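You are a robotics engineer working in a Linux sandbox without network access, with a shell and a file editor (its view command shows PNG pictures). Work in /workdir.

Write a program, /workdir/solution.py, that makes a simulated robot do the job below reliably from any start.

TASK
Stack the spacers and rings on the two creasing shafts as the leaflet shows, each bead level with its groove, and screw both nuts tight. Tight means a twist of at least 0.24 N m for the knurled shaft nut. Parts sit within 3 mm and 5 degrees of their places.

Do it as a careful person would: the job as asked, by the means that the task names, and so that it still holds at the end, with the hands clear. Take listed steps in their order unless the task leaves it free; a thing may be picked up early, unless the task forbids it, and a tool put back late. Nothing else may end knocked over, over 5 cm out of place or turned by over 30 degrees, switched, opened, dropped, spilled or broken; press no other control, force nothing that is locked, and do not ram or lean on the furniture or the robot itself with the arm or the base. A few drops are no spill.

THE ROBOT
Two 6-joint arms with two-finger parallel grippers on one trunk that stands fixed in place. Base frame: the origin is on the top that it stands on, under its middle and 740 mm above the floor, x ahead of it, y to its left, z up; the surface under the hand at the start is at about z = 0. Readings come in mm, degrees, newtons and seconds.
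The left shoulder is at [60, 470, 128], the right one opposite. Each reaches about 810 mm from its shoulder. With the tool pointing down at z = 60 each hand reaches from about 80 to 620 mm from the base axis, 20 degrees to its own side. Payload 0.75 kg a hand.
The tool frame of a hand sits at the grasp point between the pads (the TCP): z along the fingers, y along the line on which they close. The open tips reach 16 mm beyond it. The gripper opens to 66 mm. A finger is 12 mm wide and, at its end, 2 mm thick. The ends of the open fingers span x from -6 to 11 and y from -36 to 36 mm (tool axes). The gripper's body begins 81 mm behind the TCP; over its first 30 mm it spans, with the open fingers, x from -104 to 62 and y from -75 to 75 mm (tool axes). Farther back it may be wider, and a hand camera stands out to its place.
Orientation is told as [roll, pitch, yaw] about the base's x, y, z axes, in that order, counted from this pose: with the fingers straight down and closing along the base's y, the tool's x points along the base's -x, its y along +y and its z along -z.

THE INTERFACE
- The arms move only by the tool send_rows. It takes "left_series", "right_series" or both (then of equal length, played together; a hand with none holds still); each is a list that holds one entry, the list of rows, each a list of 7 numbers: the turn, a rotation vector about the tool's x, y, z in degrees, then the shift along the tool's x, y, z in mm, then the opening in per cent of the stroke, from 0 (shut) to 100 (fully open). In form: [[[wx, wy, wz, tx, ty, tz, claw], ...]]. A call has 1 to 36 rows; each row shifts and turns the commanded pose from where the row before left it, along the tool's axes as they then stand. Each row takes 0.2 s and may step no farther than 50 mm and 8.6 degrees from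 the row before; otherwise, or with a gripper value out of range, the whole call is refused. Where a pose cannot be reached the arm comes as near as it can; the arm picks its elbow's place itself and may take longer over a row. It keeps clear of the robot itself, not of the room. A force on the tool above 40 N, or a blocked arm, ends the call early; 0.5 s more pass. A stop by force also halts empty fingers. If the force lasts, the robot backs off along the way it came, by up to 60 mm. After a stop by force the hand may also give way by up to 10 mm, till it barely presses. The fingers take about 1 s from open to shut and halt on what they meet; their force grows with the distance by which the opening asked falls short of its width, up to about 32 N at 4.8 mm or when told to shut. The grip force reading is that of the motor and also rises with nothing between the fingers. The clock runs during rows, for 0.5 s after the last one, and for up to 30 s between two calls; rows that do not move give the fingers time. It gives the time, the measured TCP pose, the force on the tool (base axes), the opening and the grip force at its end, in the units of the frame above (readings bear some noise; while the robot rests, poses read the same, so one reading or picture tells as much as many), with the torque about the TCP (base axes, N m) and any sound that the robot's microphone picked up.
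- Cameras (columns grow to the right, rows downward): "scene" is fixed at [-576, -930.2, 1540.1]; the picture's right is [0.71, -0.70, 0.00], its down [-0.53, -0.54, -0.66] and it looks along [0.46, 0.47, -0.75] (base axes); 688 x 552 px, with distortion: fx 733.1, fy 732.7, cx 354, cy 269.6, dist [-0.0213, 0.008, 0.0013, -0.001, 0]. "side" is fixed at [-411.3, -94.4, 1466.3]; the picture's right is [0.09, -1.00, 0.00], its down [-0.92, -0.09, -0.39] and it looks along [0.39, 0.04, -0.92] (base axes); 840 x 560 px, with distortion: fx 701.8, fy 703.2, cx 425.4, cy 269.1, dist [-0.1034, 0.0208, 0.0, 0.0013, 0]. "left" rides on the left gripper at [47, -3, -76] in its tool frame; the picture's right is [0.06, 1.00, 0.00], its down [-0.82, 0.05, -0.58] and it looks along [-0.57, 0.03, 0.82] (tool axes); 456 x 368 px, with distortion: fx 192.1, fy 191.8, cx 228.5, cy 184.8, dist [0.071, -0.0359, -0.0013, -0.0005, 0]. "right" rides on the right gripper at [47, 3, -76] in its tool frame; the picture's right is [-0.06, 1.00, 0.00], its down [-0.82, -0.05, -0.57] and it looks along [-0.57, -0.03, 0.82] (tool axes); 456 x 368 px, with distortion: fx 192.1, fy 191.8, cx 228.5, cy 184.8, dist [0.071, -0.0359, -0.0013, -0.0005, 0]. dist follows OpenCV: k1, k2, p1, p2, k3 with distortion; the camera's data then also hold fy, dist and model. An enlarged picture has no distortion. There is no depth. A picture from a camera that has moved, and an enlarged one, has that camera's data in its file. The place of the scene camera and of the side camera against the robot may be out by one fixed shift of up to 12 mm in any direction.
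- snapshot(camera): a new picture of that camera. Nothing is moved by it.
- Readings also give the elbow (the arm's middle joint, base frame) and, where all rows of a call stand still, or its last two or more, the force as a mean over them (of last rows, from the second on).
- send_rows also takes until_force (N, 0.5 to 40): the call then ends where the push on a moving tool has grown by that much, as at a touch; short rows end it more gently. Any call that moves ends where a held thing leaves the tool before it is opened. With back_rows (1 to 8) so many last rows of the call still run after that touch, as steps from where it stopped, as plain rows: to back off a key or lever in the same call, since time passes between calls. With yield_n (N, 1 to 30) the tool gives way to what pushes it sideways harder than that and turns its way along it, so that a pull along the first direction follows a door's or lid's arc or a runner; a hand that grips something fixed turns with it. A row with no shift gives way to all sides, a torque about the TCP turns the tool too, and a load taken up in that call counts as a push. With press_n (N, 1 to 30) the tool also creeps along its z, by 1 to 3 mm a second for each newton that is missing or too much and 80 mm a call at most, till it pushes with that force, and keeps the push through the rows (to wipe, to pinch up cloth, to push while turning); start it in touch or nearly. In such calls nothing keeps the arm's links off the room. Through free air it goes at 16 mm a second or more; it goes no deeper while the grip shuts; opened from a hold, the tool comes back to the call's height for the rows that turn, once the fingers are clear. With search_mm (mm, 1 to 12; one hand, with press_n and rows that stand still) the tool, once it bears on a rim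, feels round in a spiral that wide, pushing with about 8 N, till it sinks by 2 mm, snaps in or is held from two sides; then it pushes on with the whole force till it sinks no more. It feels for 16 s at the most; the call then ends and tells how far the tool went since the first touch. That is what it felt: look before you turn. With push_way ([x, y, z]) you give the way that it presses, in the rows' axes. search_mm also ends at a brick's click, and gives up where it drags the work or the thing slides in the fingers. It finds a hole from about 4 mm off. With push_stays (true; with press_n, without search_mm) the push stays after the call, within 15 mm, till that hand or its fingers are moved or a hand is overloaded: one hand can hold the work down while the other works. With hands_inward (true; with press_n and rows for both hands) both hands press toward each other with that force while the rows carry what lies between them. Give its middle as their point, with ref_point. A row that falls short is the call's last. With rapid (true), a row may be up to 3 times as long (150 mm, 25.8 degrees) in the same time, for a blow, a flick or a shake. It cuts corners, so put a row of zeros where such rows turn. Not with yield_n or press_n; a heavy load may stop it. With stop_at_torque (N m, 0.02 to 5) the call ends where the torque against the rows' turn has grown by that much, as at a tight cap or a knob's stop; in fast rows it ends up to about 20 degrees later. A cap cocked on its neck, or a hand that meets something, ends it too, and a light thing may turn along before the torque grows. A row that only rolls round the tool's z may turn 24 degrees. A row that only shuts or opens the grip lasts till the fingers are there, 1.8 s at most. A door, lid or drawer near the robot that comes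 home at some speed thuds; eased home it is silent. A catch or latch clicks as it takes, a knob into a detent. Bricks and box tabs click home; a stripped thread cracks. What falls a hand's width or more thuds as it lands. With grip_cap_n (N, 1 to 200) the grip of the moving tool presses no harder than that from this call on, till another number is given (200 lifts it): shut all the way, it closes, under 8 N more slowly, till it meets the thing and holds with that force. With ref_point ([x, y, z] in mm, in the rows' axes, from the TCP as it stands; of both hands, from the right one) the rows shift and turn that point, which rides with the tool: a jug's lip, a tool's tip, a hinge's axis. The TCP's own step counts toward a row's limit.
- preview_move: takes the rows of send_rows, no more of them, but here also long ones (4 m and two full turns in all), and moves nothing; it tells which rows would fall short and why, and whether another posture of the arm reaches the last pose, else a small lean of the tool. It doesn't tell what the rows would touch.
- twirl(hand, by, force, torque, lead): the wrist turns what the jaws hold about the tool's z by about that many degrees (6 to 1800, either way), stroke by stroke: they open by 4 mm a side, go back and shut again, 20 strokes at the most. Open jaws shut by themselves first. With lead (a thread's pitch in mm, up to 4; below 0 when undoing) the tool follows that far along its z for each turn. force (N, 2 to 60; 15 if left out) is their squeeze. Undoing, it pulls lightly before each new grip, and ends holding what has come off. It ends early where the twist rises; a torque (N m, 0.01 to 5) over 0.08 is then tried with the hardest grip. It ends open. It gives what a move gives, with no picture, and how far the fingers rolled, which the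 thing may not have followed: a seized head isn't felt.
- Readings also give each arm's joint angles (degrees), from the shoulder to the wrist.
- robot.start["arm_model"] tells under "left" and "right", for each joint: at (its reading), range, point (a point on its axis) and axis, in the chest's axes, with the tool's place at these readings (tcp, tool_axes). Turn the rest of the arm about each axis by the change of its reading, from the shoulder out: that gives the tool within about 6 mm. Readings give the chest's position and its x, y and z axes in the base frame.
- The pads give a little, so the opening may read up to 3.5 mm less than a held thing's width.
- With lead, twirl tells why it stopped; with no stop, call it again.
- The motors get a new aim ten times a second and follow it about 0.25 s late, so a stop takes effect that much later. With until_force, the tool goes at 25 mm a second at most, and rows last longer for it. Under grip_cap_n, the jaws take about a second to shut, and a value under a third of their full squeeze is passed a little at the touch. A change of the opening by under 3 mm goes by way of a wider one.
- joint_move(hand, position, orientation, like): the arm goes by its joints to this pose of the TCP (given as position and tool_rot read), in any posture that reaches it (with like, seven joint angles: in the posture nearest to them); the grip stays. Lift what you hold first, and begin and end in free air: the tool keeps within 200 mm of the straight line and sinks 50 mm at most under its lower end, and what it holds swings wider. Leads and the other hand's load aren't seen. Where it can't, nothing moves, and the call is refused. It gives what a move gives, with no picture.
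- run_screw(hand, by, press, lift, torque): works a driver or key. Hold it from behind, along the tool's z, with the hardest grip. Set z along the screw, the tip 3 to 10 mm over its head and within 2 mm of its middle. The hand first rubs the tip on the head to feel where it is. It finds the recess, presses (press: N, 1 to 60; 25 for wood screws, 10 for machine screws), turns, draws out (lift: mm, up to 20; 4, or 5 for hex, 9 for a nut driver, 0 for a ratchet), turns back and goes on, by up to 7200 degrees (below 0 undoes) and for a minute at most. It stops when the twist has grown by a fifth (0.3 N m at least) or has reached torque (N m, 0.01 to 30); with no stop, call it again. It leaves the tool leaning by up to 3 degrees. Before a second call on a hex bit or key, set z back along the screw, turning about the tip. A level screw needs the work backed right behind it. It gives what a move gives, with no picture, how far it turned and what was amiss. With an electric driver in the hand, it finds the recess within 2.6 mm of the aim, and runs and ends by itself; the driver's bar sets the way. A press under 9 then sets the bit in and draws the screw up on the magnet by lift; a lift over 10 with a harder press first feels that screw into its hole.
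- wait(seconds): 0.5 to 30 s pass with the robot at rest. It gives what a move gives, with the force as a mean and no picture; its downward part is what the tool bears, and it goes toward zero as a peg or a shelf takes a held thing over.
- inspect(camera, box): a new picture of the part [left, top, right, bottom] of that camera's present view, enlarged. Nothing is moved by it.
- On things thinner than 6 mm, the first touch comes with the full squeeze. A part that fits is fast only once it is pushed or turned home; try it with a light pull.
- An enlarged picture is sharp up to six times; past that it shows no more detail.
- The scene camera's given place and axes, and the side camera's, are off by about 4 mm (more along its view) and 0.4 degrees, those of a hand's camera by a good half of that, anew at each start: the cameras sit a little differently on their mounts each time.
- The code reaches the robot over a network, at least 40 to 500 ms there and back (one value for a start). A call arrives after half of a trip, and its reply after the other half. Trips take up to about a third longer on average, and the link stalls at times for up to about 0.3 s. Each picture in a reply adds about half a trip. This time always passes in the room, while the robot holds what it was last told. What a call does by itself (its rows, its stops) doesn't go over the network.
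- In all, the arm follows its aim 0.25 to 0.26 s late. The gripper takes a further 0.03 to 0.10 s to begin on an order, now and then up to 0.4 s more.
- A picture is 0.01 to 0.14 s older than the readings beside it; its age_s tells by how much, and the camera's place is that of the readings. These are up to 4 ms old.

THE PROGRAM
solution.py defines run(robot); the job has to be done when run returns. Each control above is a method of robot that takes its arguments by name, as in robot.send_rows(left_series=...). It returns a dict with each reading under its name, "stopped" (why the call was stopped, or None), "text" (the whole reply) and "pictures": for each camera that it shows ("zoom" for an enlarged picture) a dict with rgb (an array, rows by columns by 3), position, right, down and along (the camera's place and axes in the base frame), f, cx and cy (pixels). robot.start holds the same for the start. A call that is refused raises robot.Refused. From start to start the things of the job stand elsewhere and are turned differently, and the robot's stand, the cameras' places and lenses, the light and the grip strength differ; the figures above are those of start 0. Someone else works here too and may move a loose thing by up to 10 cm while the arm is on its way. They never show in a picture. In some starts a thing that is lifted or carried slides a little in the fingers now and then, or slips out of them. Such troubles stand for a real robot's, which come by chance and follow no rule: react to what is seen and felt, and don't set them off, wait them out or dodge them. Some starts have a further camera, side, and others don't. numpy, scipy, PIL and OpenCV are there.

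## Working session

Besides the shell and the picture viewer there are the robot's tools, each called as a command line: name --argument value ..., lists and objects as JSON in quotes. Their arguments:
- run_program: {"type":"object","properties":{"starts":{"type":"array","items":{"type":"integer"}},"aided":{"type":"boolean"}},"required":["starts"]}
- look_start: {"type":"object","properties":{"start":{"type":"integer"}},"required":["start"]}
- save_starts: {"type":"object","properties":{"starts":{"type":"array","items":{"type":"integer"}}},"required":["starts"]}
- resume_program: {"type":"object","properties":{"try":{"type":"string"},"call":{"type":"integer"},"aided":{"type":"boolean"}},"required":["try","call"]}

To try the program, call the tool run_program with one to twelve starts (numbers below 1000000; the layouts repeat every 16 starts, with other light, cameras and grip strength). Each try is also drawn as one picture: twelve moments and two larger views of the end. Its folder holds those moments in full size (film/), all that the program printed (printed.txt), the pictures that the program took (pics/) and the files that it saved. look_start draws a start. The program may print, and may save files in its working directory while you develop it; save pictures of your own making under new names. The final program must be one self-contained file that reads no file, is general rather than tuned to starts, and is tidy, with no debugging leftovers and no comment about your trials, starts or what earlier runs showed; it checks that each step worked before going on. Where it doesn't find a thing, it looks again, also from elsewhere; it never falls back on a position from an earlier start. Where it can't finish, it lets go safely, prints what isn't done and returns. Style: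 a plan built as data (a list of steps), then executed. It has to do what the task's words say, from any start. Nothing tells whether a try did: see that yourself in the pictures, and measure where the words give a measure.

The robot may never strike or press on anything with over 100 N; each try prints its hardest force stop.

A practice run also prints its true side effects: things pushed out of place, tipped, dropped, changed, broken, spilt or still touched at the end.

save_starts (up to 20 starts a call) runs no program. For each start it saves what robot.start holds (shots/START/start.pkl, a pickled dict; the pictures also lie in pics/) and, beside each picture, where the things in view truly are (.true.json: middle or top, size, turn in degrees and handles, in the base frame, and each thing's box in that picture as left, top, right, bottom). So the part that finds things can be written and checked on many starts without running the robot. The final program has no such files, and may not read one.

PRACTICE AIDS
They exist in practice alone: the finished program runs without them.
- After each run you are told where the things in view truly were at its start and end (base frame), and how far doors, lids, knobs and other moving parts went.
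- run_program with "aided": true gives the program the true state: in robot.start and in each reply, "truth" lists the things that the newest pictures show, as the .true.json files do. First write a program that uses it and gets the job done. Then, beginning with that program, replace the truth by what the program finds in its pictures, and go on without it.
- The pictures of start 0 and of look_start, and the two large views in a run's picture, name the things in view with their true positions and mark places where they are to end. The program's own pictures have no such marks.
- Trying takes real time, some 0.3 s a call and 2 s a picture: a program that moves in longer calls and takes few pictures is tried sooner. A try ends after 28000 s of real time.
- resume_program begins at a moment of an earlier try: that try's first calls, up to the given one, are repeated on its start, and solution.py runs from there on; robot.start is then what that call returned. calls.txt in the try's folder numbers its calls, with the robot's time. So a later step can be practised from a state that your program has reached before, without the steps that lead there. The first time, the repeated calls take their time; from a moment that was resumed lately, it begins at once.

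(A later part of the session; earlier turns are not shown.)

```bash
cd /workdir && cat src/b_vision.py src/c_things.py
```

```text
# ---------------------------------------------------------------- pictures and shape fitting

class View:
    """An enlarged (distortion-free) picture, its camera pose and its edge strengths."""

    def __init__(self, picture, pose=None):
        self.rgb = np.asarray(picture["rgb"])
        self.f = float(picture["f"])
        self.centre = np.array([picture["cx"], picture["cy"]], float)
        self.size = np.array(self.rgb.shape[1::-1])
        self.pose = camera_pose(picture) if pose is None else pose
        self.hidden = np.zeros(self.rgb.shape[:2], np.uint8)
        self.slopes = {}

    @property
    def place(self):
        return self.pose[:3, 3]

    def project(self, points):
        local = carry(inverse(self.pose), points)
        return local[..., :2] / np.maximum(local[..., 2:], 1.0) * self.f + self.centre

    def rays(self, pixels):
        flat = (np.asarray(pixels, float) - self.centre) / self.f
        return np.concatenate([flat, np.ones_like(flat[..., :1])], -1) @ self.pose[:3, :3].T

    def shows(self, pixels, margin=2):
        inside = np.all((pixels > margin) & (pixels < self.size - 1 - margin), -1)
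        at = np.clip(np.round(pixels), 0, self.size - 1).astype(int)
        return inside & (self.hidden[at[..., 1], at[..., 0]] == 0)

    def hide(self, points, margin=2.0):
        """Leave out the part of the picture that the hull of these points covers."""
        hull = cv2.convexHull(np.clip(self.project(points), -5000, 5000).astype(np.int32))
        cv2.fillConvexPoly(self.hidden, hull, 1)
        cv2.polylines(self.hidden, [hull], True, 1, max(1, int(2 * margin * self.f / 180)))

    def slope(self, blur):
        """Colour structure tensor (xx, xy, yy) of the picture at a blur in pixels."""
        if blur not in self.slopes:
            colour = cv2.GaussianBlur(shades(self.rgb), (0, 0), blur)
            gx = cv2.Sobel(colour, cv2.CV_32F, 1, 0, scale=(blur + 0.5) / 4)
            gy = cv2.Sobel(colour, cv2.CV_32F, 0, 1, scale=(blur + 0.5) / 4)
            self.slopes[blur] = np.dstack([(gx * gx).sum(2), (gx * gy).sum(2), (gy * gy).sum(2)])
        return self.slopes[blur]

    def edge_strength(self, pixels, normals, blur):
        """Contrast across the given normals, at pixels of shape (points, samples, 2)."""
        tensor = sample(self.slope(blur), pixels)
        nx, ny = normals[:, None, 0], normals[:, None, 1]
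        across = tensor[..., 0] * nx * nx + 2 * tensor[..., 1] * nx * ny + tensor[..., 2] * ny * ny
        along = tensor[..., 0] + tensor[..., 2] - across
        return np.sqrt(np.maximum(across - 3 * along, 0))


def camera_pose(picture):
    axes = np.column_stack([picture["right"], picture["down"], picture["along"]])
    return frame(picture["position"], squared_up(axes))


class Lens:
    """Tells which box of a camera's plain picture shows given points."""

    def __init__(self, picture):
        self.size = np.array(picture["rgb"].shape[1::-1], float)
        self.f, self.centre = picture["f"], np.array([picture["cx"], picture["cy"]])
        self.bend = picture.get("dist", (0.0,))[0]

    def box(self, local=None):
        """A box of the picture's own proportions round points in the camera's frame, or all of it."""
        middle, half = self.size / 2, self.size / 2
        if local is not None:
            flat = np.clip(local[:, :2] / np.maximum(local[:, 2:], 1.0), -1.3, 1.3)
            pixels = flat * (1 + self.bend * (flat * flat).sum(1, keepdims=True)) * self.f + self.centre
            half = half * np.clip((np.ptp(pixels, axis=0) / self.size).max(), 1 / 6, 1)
            middle = np.clip((pixels.min(0) + pixels.max(0)) / 2, half, self.size - half)
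        return [int(round(value)) for value in (*(middle - half), *(middle + half))]


def shades(rgb):
    """Log brightness and two colour opponents, all little affected by shadow and exposure."""
    log = np.log(rgb.astype(np.float32) + 25)
    r, g, b = log[..., 0], log[..., 1], log[..., 2]
    return np.dstack([(r + g + b) / 3, 1.6 * (r - g), 0.6 * (r + g - 2 * b)])


def sample(image, pixels):
    pixels = np.asarray(pixels, np.float32)
    return cv2.remap(image, pixels[..., 0], pixels[..., 1], cv2.INTER_LINEAR)


class Shape:
    """Edges of a rigid thing made of upright tubes and boxes, in its own frame."""

    def __init__(self):
        self.points, self.tangents, self.weights = np.zeros((0, 3)), np.zeros((0, 3)), np.zeros(0)
        self.tubes, self.boxes, self.flanks = [], [], []

    def edge(self, points, tangents, weight):
        self.points = np.vstack([self.points, points])
        self.tangents = np.vstack([self.tangents, tangents])
        self.weights = np.r_[self.weights, np.full(len(points), float(weight))]

    def circle(self, xy, z, radius, count, weight=1.0):
        self.edge(hoop(radius, count) + (*xy, z), np.cross(UP, hoop(1, count)), weight)

    def line(self, a, b, count, weight=1.0):
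        a, b = np.array(a, float), np.array(b, float)
        share = (np.arange(count)[:, None] + 0.5) / count
        self.edge(a + share * (b - a), np.tile(unit(b - a), (count, 1)), weight)

    def rectangle(self, half, z, gap, weight=1.0):
        corners = [(half[0] * i, half[1] * j, z) for i, j in ((1, 1), (-1, 1), (-1, -1), (1, -1))]
        for a, b in zip(corners, corners[1:] + corners[:1]):
            self.line(a, b, int(np.linalg.norm(np.subtract(a, b)) / gap), weight)

    def tube(self, xy, z0, z1, radius, bore=0.0, flank=0):
        self.tubes.append((np.array(xy, float), z0, z1, radius, bore))
        if flank:
            self.flanks.append((np.array(xy, float), z0, z1, radius, flank))

    def outline(self, eye):
        """All edge points for this eye point, and which of them the shape itself leaves in sight."""
        points, tangents, weights = [self.points], [self.tangents], [self.weights]
        for xy, z0, z1, radius, count in self.flanks:
            away = eye[:2] - xy
            spread = np.arccos(min(1.0, radius / np.linalg.norm(away)))
            z = z0 + (z1 - z0) * (np.arange(count) + 0.5) / count
            for a in np.arctan2(away[1], away[0]) + np.array([spread, -spread]):
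                points.append(np.c_[np.tile(xy + radius * np.array([np.cos(a), np.sin(a)]), (count, 1)), z])
                tangents.append(np.tile(UP, (count, 1)))
                weights.append(np.ones(count))
        points = np.vstack(points)
        return points, np.vstack(tangents), np.concatenate(weights), ~self.blocks(points, eye)

    def blocks(self, points, eye, skin=0.35):
        """Whether the lines from the points to the eye pass through the shape."""
        way = eye - points
        way[np.abs(way) < 1e-9] = 1e-9
        blocked = np.zeros(len(points), bool)

        def slab(axis, low, high):
            a, b = (low + skin - points[:, axis]) / way[:, axis], (high - skin - points[:, axis]) / way[:, axis]
            return np.minimum(a, b), np.maximum(a, b)

        def barrel(xy, radius):
            off, flat = points[:, :2] - xy, way[:, :2]
            a, b = (flat * flat).sum(1), (off * flat).sum(1)
            root = np.sqrt(np.maximum(b * b - a * ((off * off).sum(1) - radius ** 2), 0))
            return (-b - root) / a, (-b + root) / a

        for xy, z0, z1, radius, bore in self.tubes:
            (a, b), (c, d) = slab(2, z0, z1), barrel(xy, radius - skin)
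            enter, leave = np.maximum(np.maximum(a, c), 0), np.minimum(np.minimum(b, d), 1)
            hit = enter < leave
            if bore:
                c, d = barrel(xy, bore + skin)
                hit &= (enter < c) | (leave > d)
            blocked |= hit
        for low, high in self.boxes:
            spans = np.array([slab(i, low[i], high[i]) for i in range(3)])
            blocked |= np.maximum(spans[:, 0].max(0), 0) < np.minimum(spans[:, 1].min(0), 1)
        return blocked


def edges_in(view, shape, pose):
    """The shape's edge points that the view shows: local points, pixels, normals, weights."""
    points, tangents, weights, free = shape.outline(carry(inverse(pose), view.place))
    pixels = view.project(carry(pose, points))
    run = view.project(carry(pose, points + 0.1 * tangents)) - pixels + 1e-9
    keep = free & view.shows(pixels)
    return points[keep], pixels[keep], unit(run[keep] @ [[0, 1], [-1, 0]]), weights[keep]


CLEAR_EDGE = 0.06


def edge_offsets(view, pixels, normals, reach):
    """For each point, the way along its normal to the likeliest edge, and how clear that is."""
    steps = np.linspace(-reach, reach, int(4 * reach) + 1)
    strength = view.edge_strength(pixels[:, None] + steps[:, None] * normals[:, None], normals, 0.7)
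    before, here, after = strength[:, :-2], strength[:, 1:-1], strength[:, 2:]
    clear = here ** 2 / (here ** 2 + CLEAR_EDGE ** 2) * ((here >= before) & (here > after))
    best = (clear * here ** 0.3 * np.exp(-2 * (steps[1:-1] / reach) ** 2)).argmax(1)
    at = np.arange(len(best)), best
    bend = np.minimum(before[at] - 2 * here[at] + after[at], -1e-9)
    between = np.clip(0.5 * (before[at] - after[at]) / bend, -0.5, 0.5)
    return steps[best + 1] + between * (steps[1] - steps[0]), clear[at]


class Fit:
    def __init__(self, pose, score, count, sureness):
        self.pose, self.score, self.count, self.sureness = pose, score, count, sureness


def fit_shape(views, shape, pose, doubt, expected=None, reaches=(6, 4, 3, 2, 2)):
    """Draws the shape onto the edges in the views.

    doubt is the spread (six steps in the shape's frame) or the covariance of the expected pose.
    The fit's score is the share of the shape's visible edges that the pictures bear out.
    """
    expected = pose if expected is None else expected
    doubt = np.asarray(doubt, float)
    prior = np.diag(doubt ** -2.0) if doubt.ndim == 1 else np.linalg.inv(doubt)
    score, count, sureness = 0.0, 0, np.zeros((6, 6))
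    for reach in reaches:
        found = []
        for view in views:
            points, pixels, normals, weights = edges_in(view, shape, pose)
            if len(points):
                offsets, clear = edge_offsets(view, pixels, normals, reach * max(1.0, view.f / 500))
                found.append((view, points, pixels + offsets[:, None] * normals, normals, weights, clear))
        if not found:
            return Fit(pose, 0.0, 0, sureness)
        for _ in range(3):
            sureness, pull, borne, total = np.zeros((6, 6)), np.zeros(6), 0.0, 0.0
            for view, points, targets, normals, weights, clear in found:
                relative = inverse(view.pose) @ pose
                local = carry(relative, points)
                flat = local[:, :2] / local[:, 2:]
                grain = max(1.0, view.f / 500)
                miss = ((targets - flat * view.f - view.centre) * normals).sum(1) / grain
                push = np.c_[normals, -(normals * flat).sum(1)] * view.f / grain / local[:, 2:] @ relative[:3, :3]
                rows = np.c_[np.radians(np.cross(points, push)), push]
                trust = weights * clear / (1 + (miss / (0.25 * reach)) ** 2) ** 2
                sureness += rows.T @ (rows * trust[:, None])
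                pull += rows.T @ (trust * miss)
                borne += (weights * clear * np.exp(-0.5 * (miss / 0.9) ** 2)).sum()
                total += weights.sum()
            off = step_of(inverse(expected) @ pose)
            pose = pose @ nudge(np.linalg.solve(sureness + prior, pull - prior @ off))
        score, count = borne / total, sum(len(entry[1]) for entry in found)
    return Fit(pose, score, count, sureness)


def likely_poses(view, shape, poses, reach, keep=3, blur=1.5):
    """Slides the shape, in each of the poses, over the picture; gives the best matches as poses."""
    side = np.arange(-reach, reach + 0.1, 1.3 * blur)
    shifts = np.stack(np.meshgrid(side, side), -1).reshape(-1, 2)
    found = []
    for pose in poses:
        _, pixels, normals, weights = edges_in(view, shape, pose)
        if len(pixels) < 10:
            continue
        thin = slice(None, None, 1 + len(pixels) // 160)
        at = pixels[thin, None] + shifts
        strength = view.edge_strength(at, normals[thin], blur)
        clear = strength / (strength + 2 * CLEAR_EDGE) * view.shows(at)
        match = (weights[thin] @ clear / weights[thin].sum()).reshape(len(side), -1)
        peaks = np.flatnonzero(match == ndimage.maximum_filter(match, 5))
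        middle = pixels.mean(0)
        for peak in peaks[np.argsort(-match.flat[peaks])[:keep]]:
            found.append((match.flat[peak], pose, middle, shifts[peak]))
    best = []
    for _, pose, middle, shift in sorted(found, key=lambda entry: -entry[0])[:keep]:
        axes = swing(unit(view.rays(middle)), unit(view.rays(middle + shift)))
        best.append(frame(view.place - axes @ view.place, axes) @ pose)
    return best


def best_fit(view, shape, expected, doubt, slack, variants=()):
    """The best fit of a shape that may be slack mm, or one of the variants, off its expected pose."""
    middle = carry(expected, shape.points.mean(0))
    per_mm = view.f / np.linalg.norm(middle - view.place)
    reach = slack * per_mm
    guesses = likely_poses(view, shape, [expected, *variants], reach, 3 + len(variants) // 3, max(1.5, reach / 24))
    first = float(np.clip(2 * per_mm, 4, 9))
    fits = [fit_shape([view], shape, guess, doubt, expected, (first, 0.7 * first, 3, 2, 2))
            for guess in [expected] + guesses]
    return max(fits, key=lambda fit: fit.score)


def spread_about(pivot, degrees, mm):
    """Covariance of a pose that may be turned about the pivot (given in its own frame) and shifted."""
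    lever = np.eye(6)
    lever[3:, :3] = np.radians(np.cross(pivot, np.eye(3))).T
    return lever @ np.diag([degrees ** 2] * 3 + [mm ** 2] * 3) @ lever.T


# ---------------------------------------------------------------- the things and how to find them

class Toppled(Shape):
    """Edges of a kind of part that lies on its side along x."""

    def __init__(self, kind):
        super().__init__()
        self.fall = frame(kind.radius * UP, turn([0, 90, 0])) @ frame(-kind.height / 2 * UP)
        for z in (0, kind.height):
            self.circle((0, 0), z, kind.face, 48)
            self.circle((0, 0), z, kind.bore, 24, 0.5)
        self.tube((0, 0), 0, kind.height, kind.face, kind.bore, flank=kind.height // 2)

    def outline(self, eye):
        points, tangents, weights, free = super().outline(carry(inverse(self.fall), eye))
        return carry(self.fall, points), tangents @ self.fall[:3, :3].T, weights, free


class Standing:
    """How a kind of part looks on end: its edges, its extent, points on its top and the band they lie in."""

    least_score = 0.35

    def __init__(self, kind):
        self.shape, self.reach, self.top, self.headings = kind.shape, kind.radius, kind.height, (0,)
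        self.band, self.levels = (kind.bore, kind.face), ((kind.height, 0.6), (0, 0.4))
        self.skin = np.vstack([hoop(kind.bore + share * (kind.face - kind.bore), 24) + kind.height * UP
                               for share in (0.3, 0.7)])


class Lying:
    """The same for a part on its side, whose plain outline is more easily mistaken."""

    least_score = 0.45

    def __init__(self, kind):
        self.shape, self.headings = Toppled(kind), range(0, 180, 15)
        self.reach, self.top = np.hypot(kind.radius, kind.height / 2), 2 * kind.radius
        self.band, self.levels = (0, min(kind.face, kind.height / 2 + 3)), ((kind.radius, 1.0),)
        barrel = np.vstack([hoop(kind.face, 20) + share * kind.height * UP for share in np.linspace(0.15, 0.85, 6)])
        self.skin = carry(self.shape.fall, barrel[barrel[:, 0] < -0.4 * kind.face])


class Kind:
    """A sort of part: sizes in mm, and its colour as two opponents against a neutral grey."""

    def __init__(self, height, radius, face, bore, tint):
        self.height, self.radius, self.face, self.bore = height, radius, face, bore
        self.tint = np.array(tint, float)
        self.shape = Shape()
        self.add_to(self.shape, (0, 0), 0, 48)
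        self.standing, self.lying = Standing(self), Lying(self)

    def add_to(self, shape, xy, foot, count):
        top = foot + self.height
        shape.circle(xy, top, self.face, count)
        shape.circle(xy, top, self.bore, count * 2 // 3)
        shape.circle(xy, foot, self.face, count, 0.3)
        shape.tube(xy, foot, top, self.face, self.bore, flank=self.height // 6)


KINDS = {
    "red spacer": Kind(10, 17.0, 16.8, 10.3, (1.17, 0.51)),
    "blue spacer": Kind(14, 17.0, 16.8, 10.3, (-0.39, -0.53)),
    "green spacer": Kind(20, 17.0, 16.8, 10.3, (-0.69, 0.11)),
    "orange spacer": Kind(24, 17.0, 16.8, 10.3, (0.63, 0.82)),
    "purple spacer": Kind(34, 17.0, 16.8, 10.3, (0.39, -0.38)),
    "silver spacer": Kind(42, 17.0, 16.8, 10.3, (0.0, 0.0)),
    "brass bead ring": Kind(14, 26.5, 24.8, 10.3, (0.31, 0.86)),
    "black groove ring": Kind(22, 25.0, 24.8, 10.3, (-0.02, -0.07)),
    "knurled nut": Kind(15, 18.0, 17.6, 6.2, (0.0, 0.0)),
}
NUT = "knurled nut"
BENCH_TINT = np.array([0.21, 0.27])

SHAFTS = {"bead": np.array([0.0, 55.1]), "groove": np.array([0.0, -55.1])}
COLLAR_TOP, SHOULDER, TIP = 39.7, 146.0, 168.7
THREAD, PITCH = 158.0, 1.5   # a loose nut slides over the tip until its foot is at THREAD
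PLATE, BLOCK = (35.7, 117.8, 7.6), (31.2, 87.8, 26.2)
BOARD = np.array([[0, 210, 2], [0, -210, 2], [148, -210, 259], [148, 210, 259]], float)


def fixture_shape(stacks):
    """The bolted plate with its two shafts, and the parts (name, level of foot) in stacks on them."""
    shape = Shape()
    for (x, y, z), weight in ((PLATE, 1.0), (BLOCK, 0.5)):
        shape.rectangle((x, y), z, 6, weight)
        shape.boxes.append(((-x, -y, -5), (x, y, z)))
    for xy in ((20, 103), (-20, 103), (20, -103), (-20, -103)):
        shape.circle(xy, 9.1, 7.05, 12)
    for shaft, xy in SHAFTS.items():
        shape.circle(xy, 39.4, 18.9, 28)
        shape.tube(xy, 20, 39.4, 18.9)
        level = COLLAR_TOP
        for name, foot in stacks.get(shaft, ()):
            KINDS[name].add_to(shape, xy, foot, 24)
            level = foot + KINDS[name].height
        shape.tube(xy, 20, 141, 9.7)
        shape.tube(xy, 141, SHOULDER, 8.0)
        shape.tube(xy, SHOULDER, TIP, 5.0)
        if level < 134:
            shape.flanks.append((xy, level, 140, 9.73, int((140 - level) / 7)))
        shape.tube(xy, SHOULDER, 166, 5.8, flank=4)
        shape.circle(xy, TIP, 5.05, 20, 1.5)
    return shape


def leaflet_shape():
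    shape = Shape()
    for a, b in zip(BOARD, np.roll(BOARD, 1, 0)):
        shape.line(a, b, 30)
    return shape


def grid(xs, ys, z=0.0):
    x, y = np.meshgrid(xs, ys, indexing="ij")
    return np.stack([x, y, np.full(x.shape, float(z))], -1)


def neutral_shades(view):
    """The picture's shades, with the colour cast taken out by way of the brown bench top."""
    colour = shades(view.rgb)
    pixels = view.project(grid(np.arange(-40, 400, 12), np.arange(-440, 441, 12))).reshape(-1, 2)
    pixels = pixels[view.shows(pixels)]
    if len(pixels) > 20:
        seen = sample(colour, pixels[None])[0]
        brown = seen[np.linalg.norm(seen[:, 1:] - BENCH_TINT, axis=1) < 0.25]
        if len(brown) > 10:
            colour = colour - np.r_[np.median(brown[:, 0]), np.median(brown[:, 1:], 0) - BENCH_TINT]
    return colour.astype(np.float32)


def likeness(kind, colour, rgb):
    """How well each pixel's colour fits the kind, from 0 to 1. Glare washes a colour out."""
    tint = colour[..., 1:]
    size = np.linalg.norm(kind.tint)
    glare = np.clip((rgb.max(-1) - 225.0) / 25, 0, 1)
    share = np.clip(tint @ kind.tint / max(size, 0.2) ** 2, 0.55 * (1 - glare), 1.5)
    miss = np.linalg.norm(tint - share[..., None] * kind.tint, axis=-1) / (0.13 + 0.07 * size + 0.1 * glare)
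    fits = np.exp(-0.5 * miss ** 4)
    if kind is KINDS["black groove ring"]:
        fits *= 1 - glare
    return fits.astype(np.float32)


def find_on_bench(view, shape, mask, inside, outside, xs, ys, yaws):
    """Finds an upright thing by where the mask covers its inside points and not the outside ones."""
    places = grid(xs, ys).reshape(-1, 1, 3)
    mask = cv2.GaussianBlur(mask.astype(np.float32), (0, 0), 1.0)
    guesses = []
    for yaw in yaws:
        axes = turn([0, 0, yaw])
        cover = [sample(mask, view.project(places + points @ axes.T)).mean(1) for points in (inside, outside)]
        match = cover[0] - cover[1]
        guesses.append((match.max(), frame(places[match.argmax(), 0], axes)))
    fits = []
    for _, guess in sorted(guesses, key=lambda entry: -entry[0])[:3]:
        for pose in likely_poses(view, shape, [guess], 8, keep=2):
            fits.append(fit_shape([view], shape, pose, (0.4, 0.4, 10, 30, 30, 8), guess, (8, 6, 4, 3, 2, 2)))
    return max(fits, key=lambda fit: fit.score, default=None)


def find_fixture(view):
    green = neutral_shades(view)[..., 1] < -0.1
    inside = grid((-26, 0, 26), np.linspace(-108, 108, 11), 12).reshape(-1, 3)
    outside = np.vstack([grid((-52, 52), np.linspace(-108, 108, 7), 12).reshape(-1, 3),
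                         grid((-26, 0, 26), (-134, 134), 12).reshape(-1, 3)])
    return find_on_bench(view, fixture_shape({}), green, inside, outside,
                         np.arange(70, 330, 5), np.arange(-160, 161, 5), np.arange(-40, 41, 4))


def find_leaflet(view):
    colour = neutral_shades(view)
    white = (colour[..., 0] > 0.3) & (colour[..., 1] < 0.15)
    middle = BOARD.mean(0)
    rim = leaflet_shape().points[::2] - middle
    return find_on_bench(view, leaflet_shape(), white, middle + 0.93 * rim, middle + 1.07 * rim,
                         np.arange(250, 480, 8), np.arange(-260, 261, 8), np.arange(-24, 25, 3))


class Part:
    """A loose part over a place on the bench; the heading is that of its axis, if it lies on its side."""

    def __init__(self, name, place, score=1.0, form=None, heading=0.0):
        self.name, self.kind, self.form = name, KINDS[name], form or KINDS[name].standing
        self.place, self.heading, self.score = place, heading, score

    @property
    def lies(self):
        return self.form is self.kind.lying

    def move_to(self, pose):
        self.place, self.heading = pose[:3, 3], heading_of(pose) if self.lies else self.heading


def find_kind(view, name, form, fits, xs, ys, doubt):
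    """Candidates for such a part in this form, at the places where the colour fits best."""
    spread = np.hypot(*np.mgrid[-26:27, -26:27]) * (xs[1] - xs[0])
    inside = (spread >= form.band[0]) & (spread < form.band[1])
    around = (spread > form.reach + 2) & (spread < form.reach + 9)
    kernel = (inside / inside.sum() - 0.7 * around / around.sum()).astype(np.float32)
    match = sum(share * cv2.filter2D(sample(fits, view.project(grid(xs, ys, z))), -1, kernel) for z, share in form.levels)
    peaks = np.argwhere((match == ndimage.maximum_filter(match, 21)) & (match > 0.28))
    for i, j in sorted(peaks, key=lambda peak: -match[tuple(peak)])[:6]:
        place = np.array([xs[i], ys[j], 0])
        per_mm = view.f / np.linalg.norm(place - view.place)
        reaches = np.clip(np.array([3, 2, 1.2, 1.2]) * per_mm, 1.5, 6)
        guesses = [spot(place, heading) for heading in form.headings]
        for pose in likely_poses(view, form.shape, guesses, 7 * per_mm + 2, 2 + len(guesses) // 4, 1.0 + (per_mm > 1.2)):
            fit = fit_shape([view], form.shape, pose, doubt, spot(place, heading_of(pose)), reaches)
            pixels = view.project(carry(fit.pose, form.skin))
            shown = view.shows(pixels)
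            if shown.mean() > 0.57:
                part = Part(name, place, fit.score * sample(fits, pixels[None, shown]).mean(), form)
                part.move_to(fit.pose)
                yield part


def find_parts(view, middle, half, doubt, fallen=()):
    """The parts on the bench within half of middle, the surest first. Those named as fallen may lie on their sides."""
    colour = neutral_shades(view)
    xs, ys = (np.arange(m - h - 30, m + h + 30, 1.5) for m, h in zip(middle, half))
    found = []
    for name, kind in KINDS.items():
        fits = likeness(kind, colour, view.rgb) * (view.hidden == 0)
        for form in (kind.standing, kind.lying)[:1 + (name in fallen)]:
            found += find_kind(view, name, form, fits, xs, ys, doubt)
    parts = []
    for part in sorted(found, key=lambda part: -part.score):
        top = view.project(part.place + part.form.top * UP)
        width = 22 * view.f / np.linalg.norm(part.place - view.place)
        if part.score > part.form.least_score and all(
                np.linalg.norm(top - view.project(other.place + other.form.top * UP)) > width for other in parts):
            parts.append(part)
    return parts
```

```bash
cd /workdir && cat src/d_arm.py src/e_room.py
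```

```text
# ---------------------------------------------------------------- the arms

JOINTS = [0, 1, 3, 4, 5, 6]
PLAY = np.array([0.27, 1.1, 0.36, 0.27, 0.3, 0.14])   # how far each joint's aim can turn while friction holds it
SAG = np.array([0.0, -0.7, -0.4, 0.0, 0.0, 0.0])
LIKELY_ERRORS = np.array([2, 1.5, 1.5, 4, 4, 6, 9, 9, 3])
STROKE, WRIST = 66.0, 200.0
TOUCH = 12.0   # an upward force reading that friction alone does not reach
LEAN_BACK = -16.5   # with the upper arm leant back no farther, the elbow stays over the arm's base and off any wall


class Trouble(Exception):
    """A step did not work out."""


class Chain:
    """An arm's joints as the robot describes them."""

    def __init__(self, model, chest):
        self.at = np.array(model["at"])[JOINTS]
        self.range = np.array(model["range"])[JOINTS]
        self.points = np.array(model["point"])[JOINTS] + chest
        self.axes = unit(np.array(model["axis"])[JOINTS])
        self.home = frame(np.array(model["tcp"]) + chest, squared_up(np.array(model["tool_axes"]).T))
        self.shoulder = self.points[1]

    def links(self, q):
        """The tool's pose, and each joint's point and axis."""
        pose, points, axes = np.eye(4), [], []
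        for point, axis, angle in zip(self.points, self.axes, q - self.at):
            points.append(carry(pose, point))
            axes.append(pose[:3, :3] @ axis)
            rotation = turn(axis * angle)
            pose = pose @ frame(point - rotation @ point, rotation)
        return pose @ self.home, np.array(points), np.array(axes)

    def tool(self, q):
        return self.links(q)[0]

    def steps(self, path):
        """The tool's steps, each along its own axes, on a path of joint angles."""
        poses = [self.tool(q) for q in path]
        return np.array([step_of(inverse(a) @ b) for a, b in zip(poses, poses[1:])])

    def rows_between(self, a, b, degrees, mm):
        """How many rows of at most this turn and shift the way between two sets of joint angles takes."""
        steps = self.steps(np.linspace(a, b, 9))
        return 8 * np.linalg.norm(steps.reshape(-1, 2, 3) / [[degrees], [mm]], axis=2).max()

    def solve(self, pose, q):
        """The joint angles near q that bring the tool to the pose, or as near as they can."""
        q = np.array(q, float)
        for _ in range(25):
            now, points, axes = self.links(q)
            miss = np.r_[turn_of(pose[:3, :3] @ now[:3, :3].T), pose[:3, 3] - now[:3, 3]]
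            rates = np.vstack([axes.T, np.radians(np.cross(axes, now[:3, 3] - points)).T])
            step = np.linalg.solve(rates.T @ rates + 1e-4 * np.eye(6), rates.T @ miss)
            size = np.abs(step).max()
            q += step * min(1.0, 20 / max(size, 1e-9))
            if size < 2e-3:
                break
        return q


def finger_edges(width):
    shape = Shape()
    for k in (1, -1):
        near, far = (8.53, k * width / 2, 15.25), (-0.93, k * width / 2, 15.25)
        shape.line(near, far, 10, 2.0)
        shape.line(far, (-10.4, k * width / 2, -40), 30)
        shape.line((8.53, k * (width / 2 + 2.5), 15.25), (16.3, k * (width / 2 + 9.4), -15), 20)
    return shape


def finger_hull(width, k):
    corners = [(9, 0, 16), (9, 3, 16), (-1.5, 0, 16), (-1.5, 3, 16), (16.5, 0, -15), (16.5, 10, -15),
               (20, 0, -45), (-17, 0, -75), (20, 45, -45), (-17, 45, -75), (20, 70, -45)]
    return np.array([(x, k * (width / 2 + y), z) for x, y, z in corners])


class Arm:
    """One arm. Its poses are true ones: readings corrected by what its camera has shown."""

    def __init__(self, robot, name):
        self.robot, self.name = robot, name
        self.chain = Chain(robot.start["arm_model"][name], np.array(robot.start["chest position"]))
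        self.side = np.sign(self.chain.shoulder[1])
        self.lens = Lens(robot.start["pictures"][name])
        self.mount = inverse(self.reading_in(robot.start)) @ camera_pose(robot.start["pictures"][name])
        self.opening, self.span = STROKE, 0.0
        self.load, self.held, self.lean = None, np.eye(4), 0
        self.forget()
        self.read(robot.start)
        self.aim = self.q + SAG

    def forget(self):
        """Drop all corrections of the readings."""
        self.offsets, self.shift, self.sightings = np.zeros(6), np.zeros(3), []
        self.remount, self.touchup = np.eye(4), np.eye(4)

    def reading_in(self, reply):
        return frame(reply[self.name + "_position"], from_angles(*reply[self.name + "_tool_rot"]))

    def read(self, reply):
        self.reading = self.reading_in(reply)
        self.q = self.chain.solve(self.reading, np.array(reply[self.name + "_joint angles"])[JOINTS])
        self.width = reply[self.name + "_gripper_width"]
        self.force = np.array(reply[self.name + "_force"])
        self.twist = -np.array(reply[self.name + "_ft_torque"]) @ self.reading[:3, 2]

    def pose_at(self, q):
        return self.touchup @ frame(self.shift) @ self.chain.tool(q + self.offsets)

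    @property
    def pose(self):
        return self.pose_at(self.q)

    @property
    def foot(self):
        """The middle of the load's underside."""
        return (self.pose @ self.held)[:3, 3]

    def grip(self, span):
        """Shut the fingers on something this wide."""
        self.span = span
        self.set_opening(0)

    @property
    def holds(self):
        return abs(self.width - self.span) < 6

    def carrying(self, place, heading):
        """The hand's pose that sets the foot of its load upright at the place."""
        return spot(place, heading) @ inverse(self.held)

    def joints_for(self, pose, near=None):
        near = self.q if near is None else near
        return self.chain.solve(frame(-self.shift) @ inverse(self.touchup) @ pose, near + self.offsets) - self.offsets

    def tucked(self, pose, near):
        """Joint angles for the pose, with the tool leant inward about its point where the elbow needs that."""
        q = self.joints_for(pose, near)
        across = np.cross(UP, unit((pose[:3, 3] - self.chain.shoulder) * (1, 1, 0)))
        for _ in range(10):
            if q[1] > LEAN_BACK - 0.1:
                break
            pose = frame(pose[:3, 3], turn(min(1.3 * (LEAN_BACK - q[1]), 9) * across) @ pose[:3, :3])
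            q = self.joints_for(pose, q)
        return q

    def posture_for(self, pose, exactly=False):
        """The joint angles, elbow up, that reach the pose well within their ranges, or None."""
        out = pose[:3, 3] - WRIST * pose[:3, 2] - self.chain.shoulder
        heading = np.degrees(np.arctan2(out[1], out[0]))
        roll = (heading_of(pose) - heading + 180) % 360 - 180
        q = self.tucked(pose, np.array([-self.side * heading, 0, 100, 0, 75, self.side * roll]))
        miss = np.abs(step_of(inverse(self.pose_at(q)) @ pose))
        reached = miss[0 if exactly else 3:].max() < 0.3 and q[1] > LEAN_BACK - 1
        inside = np.all((q > self.chain.range[:, 0] + 6) & (q < self.chain.range[:, 1] - 6))
        return q if reached and inside and q[2] > 28 and q[4] > 18 else None

    def heading_to(self, place):
        out = place - self.chain.shoulder
        return np.degrees(np.arctan2(out[1], out[0]))

    def learn(self, sighting):
        """Fit the joints' offsets and the base's shift to all sightings of the fixture so far."""
        self.sightings.append(sighting)

        def misses(errors):
            return np.concatenate([errors / LIKELY_ERRORS] + [
                weight @ step_of(fixture @ frame(errors[6:]) @ self.chain.tool(q + errors[:6]) @ seen)
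                for q, fixture, seen, weight in self.sightings])

        errors = optimize.least_squares(misses, np.r_[self.offsets, self.shift], loss="soft_l1", f_scale=2,
                                        x_scale=LIKELY_ERRORS, xtol=1e-3, ftol=1e-3).x
        self.offsets, self.shift, self.touchup = errors[:6], errors[6:], np.eye(4)

    def find_mount(self):
        """Find from the open fingers how the camera truly sits on the hand; tells whether it worked."""
        view = self.look()
        view.hidden[:] = 0
        shape, pose = finger_edges(self.width), self.pose
        fits = [fit_shape([view], shape, pose @ frame((x, y, z)), (0.25, 0.25, 0.25, 2, 2, 2), pose, (8, 5, 3, 2, 2))
                for x in (-5, 0, 5) for y in (-5, -1.7, 1.7, 5) for z in (-4, 0, 4)]
        fit = max(fits, key=lambda fit: fit.score)
        if fit.score > 0.72:
            self.remount = inverse(fit.pose) @ pose @ self.remount
        return fit.score > 0.72

    def follow(self, path):
        """Lead the joints along the path, each aimed ahead by its sag and friction."""
        before = last = self.q
        lead, aims = self.aim - self.q - SAG, [self.aim]
        for q in path:
            lead = np.clip(lead + 3 * (q - last), -PLAY / 2, PLAY / 2)
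            rows = int(self.chain.rows_between(aims[-1], q + SAG + lead, 8.4, 49)) + 1
            aims += list(np.linspace(aims[-1], q + SAG + lead, rows + 1)[1:])
            last = q
        steps = self.chain.steps(aims)
        for first in range(0, len(steps), 35):
            self.move(steps[first:first + 35])
        slid = (np.abs(self.q - before) > 0.08) & (np.abs(lead) > 0.499 * PLAY)
        lead = np.where(slid, lead, np.clip(aims[-1] - self.q - SAG, -PLAY / 2, PLAY / 2))
        self.aim = aims[-1] if self.presses else self.q + SAG + lead

    def series(self, steps):
        rows = [[round(float(value), 4) for value in (*step, 100 * self.opening / STROKE)] for step in steps]
        return {self.name + "_series": [rows]}

    def would_reach(self, poses):
        """Whether the robot would let the hand pass through the poses."""
        aims = [self.aim] + [self.tucked(pose, self.q) for pose in poses]
        return "fall short" not in self.robot.preview_move(**self.series(self.chain.steps(aims)))["text"]

    def send(self, steps, **options):
        """Send steps as rows; gives why the call was stopped, if it was."""
        reply = self.robot.send_rows(**self.series(steps), **options)
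        self.read(reply)
        if reply["stopped"] or "press_n" in options:
            self.aim = self.q + SAG
        return reply["stopped"]

    def move(self, steps):
        stopped = self.send(steps)
        if stopped:
            raise Trouble(stopped)

    def swing_to(self, goal):
        """Move by the joints, easing in and out."""
        self.follow([self.q + share * (goal - self.q) for share in eased(self.chain.rows_between(self.q, goal, 7, 36))])

    def slide(self, pose, pace=20.0):
        """Move the tool straight to the pose, at most pace mm a row."""
        start, path = self.pose, [self.q]
        spin, way = turn_of(start[:3, :3].T @ pose[:3, :3]), pose[:3, 3] - start[:3, 3]
        for share in eased(max(np.linalg.norm(way) / pace, np.linalg.norm(spin) / 6)):
            between = frame(start[:3, 3] + share * way, start[:3, :3] @ turn(share * spin))
            path.append(self.tucked(between, path[-1]))
        self.follow(path[1:])

    @property
    def presses(self):
        return self.force[2] > TOUCH

    def settle(self, pose, within=0.9, tries=6):
        """Creep up on the pose until the readings agree with it, or the hand bears on something."""
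        pose = self.pose_at(self.tucked(pose, self.q))
        for _ in range(tries):
            miss = step_of(inverse(self.pose) @ pose)
            if self.presses or max(np.linalg.norm(miss[3:]), np.linalg.norm(miss[:3])) < within:
                return
            self.slide(pose, 8)

    def roll(self, by, pace, forward=0.0, **options):
        """Turn the hand clockwise about its own axis, pace degrees a row; gives why it stopped, if it did."""
        count = max(1, int(np.ceil(abs(by) / pace)))
        step = np.array([0, 0, by, 0, 0, forward], float)
        stopped = self.send([step / count] * count, **options)
        if not stopped:
            self.aim = self.chain.solve(self.chain.tool(self.aim) @ nudge(step), self.q)
        return stopped

    def feel_for_hole(self, way):
        """Press the load lightly this way and let the robot feel round for the hole."""
        self.send([np.zeros(6)] * 3, press_n=6, search_mm=4, push_way=(way @ self.pose[:3, :3]).round(3).tolist())

    def set_opening(self, width):
        self.opening = float(np.clip(width, 0, STROKE))
        self.send([np.zeros(6)])

    def look(self, points=None):
        """A picture from the hand, narrowed to the given points, with the fingers left out."""
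        pose = self.pose
        local = None if points is None else carry(inverse(pose @ self.remount @ self.mount), points)
        picture = self.robot.inspect(camera=self.name, box=self.lens.box(local))["pictures"]["zoom"]
        view = View(picture, pose @ self.remount @ inverse(self.reading) @ camera_pose(picture))
        for k in (1, -1):
            view.hide(carry(pose, finger_hull(self.width, k)), 1.0)
        return view


def eased(rows):
    """Shares of a way that takes this many rows at full pace, with a soft start and end."""
    if rows <= 0.5:
        return np.ones(1)
    pace = np.r_[0.4, np.ones(int(np.ceil(rows)) - 1), 0.5, 0.15]
    return np.cumsum(pace) / pace.sum()


# ---------------------------------------------------------------- what stands where, and how to reach it

def box_points(*spans):
    sides = [np.linspace(low, high, int((high - low) / 13) + 2) for low, high in spans]
    points = np.stack(np.meshgrid(*sides), -1).reshape(-1, 3)
    return points[np.any((points == points.min(0)) | (points == points.max(0)), 1)]


HAND_BODY = np.vstack([box_points((-18, 25), (-76, 76), (-100, -78)),      # rail
                       box_points((38, 63), (-11, 11), (-97, -74)),        # camera
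                       box_points((-42, 18), (-21, 21), (-136, -90)),      # motor
                       box_points((-112, -42), (-23, 23), (-138, -97)),    # bracket
                       box_points((-31, 31), (-31, 31), (-232, -140))])    # wrist
FINGER_TIP = np.array([3.7, 0.0, 15.25])
MAST = np.array([[0.0, 0.0, 100.0], [-160.0, 0.0, 565.0]])
WALLS = np.array([455.0, 620.0])   # ahead and to the left of the fixture, which is bolted to the bench
NEAR_EDGE = -222.0                 # the bench's edge on the robot's side of it
NEIGHBOUR = (-575.0, 270.0)        # where the other job's things begin to the right of it, and how high they are
SHOULDER_ROOM = 112.0   # the robot keeps its hands this far from its shoulders
CRUISE = TIP + 24   # nothing of the hand or its load is lower than this on the way across


def finger_points(width):
    points = []
    for z in (15.5, 8, 0, -10, -20, -32, -44, -56, -68):
        back, front, thick = (np.interp(-z, (-15.5, 45, 56), span)
                              for span in ((-2, -21, -24), (9.5, 29, 31), (3, 27, 27)))
        points += [(x, k * (width / 2 + y), z) for x in np.linspace(back, front, 2 + int((front - back) / 13))
                   for y in (0, thick) for k in (1, -1)]
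    return np.array(points)


def leaning_grip(level, depth, lean):
    """The hand's pose with this forward lean, its pads at the level and its fingertips depth beyond that."""
    return frame(level * UP, turn([0, -lean, 0]) @ DOWNWARD) @ frame(depth * UP - FINGER_TIP)


def tips_below(depth, lean):
    return depth * np.cos(np.radians(lean)) + 5 * abs(np.sin(np.radians(lean)))


def grip_on(name, lean):
    """The hand's pose, in the frame of a standing part's foot, when it holds the part with this forward lean."""
    height = KINDS[name].height
    tips = max(3.0, height - 20.0)
    depth = (height - tips) / 2
    return leaning_grip(tips + tips_below(depth, lean), depth, lean)


def grip_across(name, lean, tilt=90.0):
    """The same with the pads at the middle of a part that rests on the bench, its axis tilted from the upright."""
    kind = KINDS[name]
    middle = kind.height / 2 * np.cos(np.radians(tilt)) + kind.radius * np.sin(np.radians(tilt))
    return leaning_grip(max(middle, 3 + tips_below(7, lean)), 7, lean)


def opening_for(name):
    return min(STROKE, 2 * KINDS[name].radius + 16)


def outside(excess):
    """Signed distance from a solid, given by how far a point exceeds it along each of its axes."""
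    return np.linalg.norm(np.maximum(excess, 0), axis=-1) + np.minimum(excess.max(-1), 0)


class Room:
    """The fixture, the leaflet, the robot's own standing parts and the loose parts, as last seen."""

    def __init__(self, arms):
        self.arms = arms
        self.fixture, self.leaflet = None, None
        self.stacks = {shaft: [] for shaft in SHAFTS}
        self.parts = []
        self.barred = []   # ways down (arm, place, lean, heading) that the arm turned out not to follow

    def on_shaft(self, shaft, level):
        return carry(self.fixture, (*SHAFTS[shaft], level))

    def stack_top(self, shaft):
        return max((foot + KINDS[name].height for name, foot in self.stacks[shaft]), default=COLLAR_TOP)

    def seat(self, name, shaft):
        """The level at which such a part comes to rest when it is let go on the shaft."""
        return THREAD if name == NUT else self.stack_top(shaft)

    def is_barred(self, arm, place, lean, headings):
        barred = np.zeros(np.shape(headings), bool)
        for other, where, other_lean, heading in self.barred:
            if other is arm and np.linalg.norm((where - place)[:2]) < 20 and abs(other_lean - lean) < 13:
                barred |= np.abs((headings - heading + 180) % 360 - 180) < 20
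        return barred

    def robot_posts(self):
        """Upright cylinders (x, y, radius, top) that stand for the mast's foot and the arms' bases."""
        x, y, _ = np.mean([arm.shift for arm in self.arms], 0)
        posts = [(x, y, 49, 48), (x, y, 33, 105)]
        for arm in self.arms:
            x, y, _ = arm.chain.shoulder + arm.shift
            posts += [(x, y, 104, 12), (x, y, 76, 82), (x, y, 58, 160), (x - 145, y, 75, 75)]
        return posts

    def gaps(self, points, without=None, through=None):
        """Each point's distance from all that stands on the bench, but for one part and one shaft's stack."""
        posts = self.robot_posts()
        posts += [(*part.place[:2], part.form.reach, part.form.top) for part in self.parts if part is not without]
        for shaft in SHAFTS:
            x, y, _ = self.on_shaft(shaft, 0)
            posts += [(x, y, 6, TIP), (x, y, 10, SHOULDER), (x, y, 19, COLLAR_TOP)]
            if shaft != through:
                posts.append((x, y, 26.5 if len(self.stacks[shaft]) > 1 else 19, self.stack_top(shaft)))
        posts = np.array(posts, np.float32)
        each = points[..., None, :].astype(np.float32)
        wide = np.hypot(each[..., 0] - posts[:, 0], each[..., 1] - posts[:, 1]) - posts[:, 2]
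        high = each[..., 2] - posts[:, 3]
        gaps = [(np.hypot(np.maximum(wide, 0), np.maximum(high, 0)) + np.minimum(np.maximum(wide, high), 0)).min(-1)]
        local = carry(inverse(self.fixture), points)
        gaps += [outside(np.abs(local) - PLATE), outside(np.abs(local) - BLOCK), (WALLS - local[..., :2]).min(-1),
                 np.maximum(local[..., 1] - NEIGHBOUR[0], local[..., 2] - NEIGHBOUR[1])]
        pole = MAST[1] - MAST[0]
        off = points - MAST[0] - (*posts[0, :2], 0)
        gaps.append(np.linalg.norm(off - np.clip(off @ pole / (pole @ pole), 0, 1)[..., None] * pole, axis=-1) - 18)
        if self.leaflet is not None:
            x, y, z = np.moveaxis(carry(inverse(self.leaflet), points), -1, 0)
            gaps.append(outside(np.stack([0.5 * z - 0.866 * x, np.abs(y) - 210, 0.5 * x + 0.866 * z - 300], -1)) - 6)
        return np.min(gaps, 0)

    def hand_gaps(self, poses, width, **but):
        """The hand's least distance from anything, for each of the poses."""
        points = np.vstack([HAND_BODY, finger_points(width)])
        placed = np.array([carry(pose, points) for pose in poses])
        gaps = [self.gaps(placed, **but), placed[:, :len(HAND_BODY), 2]]
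        gaps += [np.linalg.norm(placed - arm.chain.shoulder - arm.shift, axis=-1) - SHOULDER_ROOM for arm in self.arms]
        return np.min([gap.min(1) for gap in gaps], 0)

    def body_gaps(self, poses):
        """The same for the hand without its fingers."""
        return self.gaps(np.array([carry(pose, HAND_BODY) for pose in poses])).min(1)

    def is_free_bench(self, place):
        """Whether a loose part could lie at the place."""
        x, y, _ = carry(inverse(self.fixture), place)
        return NEAR_EDGE < x and (abs(x) > PLATE[0] + 8 or abs(y) > PLATE[1] + 8) and all(
            np.hypot(place[0] - x, place[1] - y) > radius + 6 for x, y, radius, _ in self.robot_posts())

    def open_places(self, near):
        """Places on the bench with room to put a part down and take it up again, the handiest first."""
        places = grid(np.arange(40, 340, 30), np.arange(-330, 331, 30)).reshape(-1, 3)
        gaps = self.gaps(places + 12 * UP)
        costs = np.linalg.norm(places - near * (1, 1, 0), axis=1) - 5 * np.minimum(gaps, 80)
        return [places[i] for i in np.argsort(costs) if gaps[i] > 42]

    def path_gap(self, arm, path, width, **but):
        """The least distance of hand and forearm from anything, along a path of joint angles."""
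        forearm = []
        for q in path:
            points = arm.chain.links(q + arm.offsets)[1] + arm.shift
            forearm += list(np.linspace(points[4], points[2], 9))
        return min(self.hand_gaps([arm.pose_at(q) for q in path], width, **but).min(),
                   self.gaps(np.array(forearm)).min() - 38)

    def conceal(self, view):
        """Leave out of a view the things that are known to be no loose parts."""
        for x, y, radius, top in self.robot_posts():
            view.hide(drum((x, y, 0), radius - 3, top), 0)
        if self.leaflet is not None:
            view.hide(carry(self.leaflet, BOARD), 0)
        for shaft in SHAFTS:
            view.hide(drum(self.on_shaft(shaft, 25), 22, self.stack_top(shaft) - 25), 0)
            view.hide(drum(self.on_shaft(shaft, 25), 9, TIP - 25), 0)


DETOURS = np.array([(0, -12, 0, 0, 12, 0), (0, -25, 15, 0, 10, 0), (0, -35, 30, 0, 5, 0), (0, 0, -15, 0, 15, 0)], float)
LOWEST = np.array([-180, LEAN_BACK, 25, -180, -180, -180])
LEANS = (0, 12, -12, 24, -24, 34)
YAWS = np.arange(-150, 151, 15)
TIPPINGS = (   # for a lying part: lean at the pick, lean at the goal, headings against its axis
    [(*leans, (0, 180)) for leans in ((-36, 46), (46, -36), (-25, 46), (46, -25), (34, -36))]
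    + [(lean, lean, (0, 180, 90, 270)) for lean in LEANS])


def approaches(room, arm, name, lean, place, lift, easy_yaw, **but):
    """Ways (cost, heading) for the hand to come down with this lean on a part at the place, cheapest first."""
    headings = arm.heading_to(place) + YAWS
    poses = np.array([spot(place, heading) @ grip_on(name, lean) for heading in headings])
    wrists = poses[:, :3, 3] - WRIST * poses[:, :3, 2] - arm.chain.shoulder
    stretch = np.maximum(np.linalg.norm(wrists, axis=1), np.linalg.norm(wrists + lift * UP, axis=1))
    within = np.flatnonzero((stretch < 584) & ~room.is_barred(arm, place, lean, headings))
    if not len(within):
        return []
    gaps = room.hand_gaps(poses[within], opening_for(name), **but)
    costs = (np.maximum(20 - gaps, 0) ** 2 / 40 + np.maximum(stretch[within] - 540, 0) ** 2 / 400
             + (YAWS[within] / easy_yaw) ** 2)
    return sorted((cost, heading) for cost, gap, heading in zip(costs, gaps, headings[within]) if gap > 2.5)


def descent_is_free(room, arm, name, pose, lift, **but):
    path = [arm.posture_for(raised(pose, height), height == 0) for height in np.linspace(0, lift, 4)]
    return all(q is not None for q in path) and room.path_gap(arm, path, opening_for(name), **but) > 2.5


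def best_approach(room, arm, name, lean, place, easy_yaw, **but):
    """The cheapest (cost, heading) that the arm can truly follow down from cruising height, or None."""
    lift = CRUISE - place[2]
    for cost, heading in approaches(room, arm, name, lean, place, lift, easy_yaw, **but)[:8]:
        if descent_is_free(room, arm, name, spot(place, heading) @ grip_on(name, lean), lift, **but):
            return cost, heading
    return None


class Transfer:
    """Which arm takes a part, with what lean, and the hand's headings against the part and at the goal."""

    def __init__(self, cost, arm, lean, pick_heading, put_heading):
        self.cost, self.arm, self.lean = cost, arm, lean
        self.pick_heading, self.put_heading = pick_heading, put_heading


def plan_transfer(room, part, goal, through=None):
    """The easiest way to take a standing part to the goal in one grip, or None."""
    best = None
    for lean in LEANS:
        for arm in room.arms:
            cost = (lean / 20) ** 2
            if best is not None and cost >= best.cost:
                continue
            put = best_approach(room, arm, part.name, lean, goal, 40, without=part, through=through)
            pick = put and best_approach(room, arm, part.name, lean, part.place * (1, 1, 0), 110, without=part)
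            if pick and (best is None or cost + pick[0] + put[0] < best.cost):
                best = Transfer(cost + pick[0] + put[0], arm, lean, pick[1], put[1])
    return best


def plan_tipping(room, part):
    """A transfer, its goal and the lean there, that stand up a lying part or else move it into the open."""
    for lean, new_lean, headings in TIPPINGS:
        for arm in room.arms:
            for heading in headings:
                pose = spot(part.place * (1, 1, 0), part.heading + heading) @ grip_across(part.name, lean)
                if room.is_barred(arm, part.place, lean, part.heading + heading) or not descent_is_free(
                        room, arm, part.name, pose, CRUISE, without=part):
                    continue
                for place in room.open_places((part.place + arm.chain.shoulder + (250, 0, 0)) / 2)[:20]:
                    put = best_approach(room, arm, part.name, new_lean, place, 40, without=part)
                    if put:
                        return Transfer(put[0], arm, lean, heading, put[1]), place, new_lean
    raise Trouble(f"the {part.name} lies where no hand can take it")


def plan_turnover(room, arm, name):
    """An open place and a heading at which the arm can come down upright and with both leans of a full tipping."""
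    for place in room.open_places(arm.chain.shoulder * (1, 0.55, 0) + (120, 0, 0)):
        for heading in arm.heading_to(place) + np.array(sorted(YAWS, key=abs)[:13]):
            grips = [spot(place, heading) @ grip_on(name, lean) for lean in (*TIPPINGS[0][:2], 0)]
            if all(descent_is_free(room, arm, name, grip, CRUISE) for grip in grips):
                return place, heading
    raise Trouble(f"there is no room to turn the {name} over")
```

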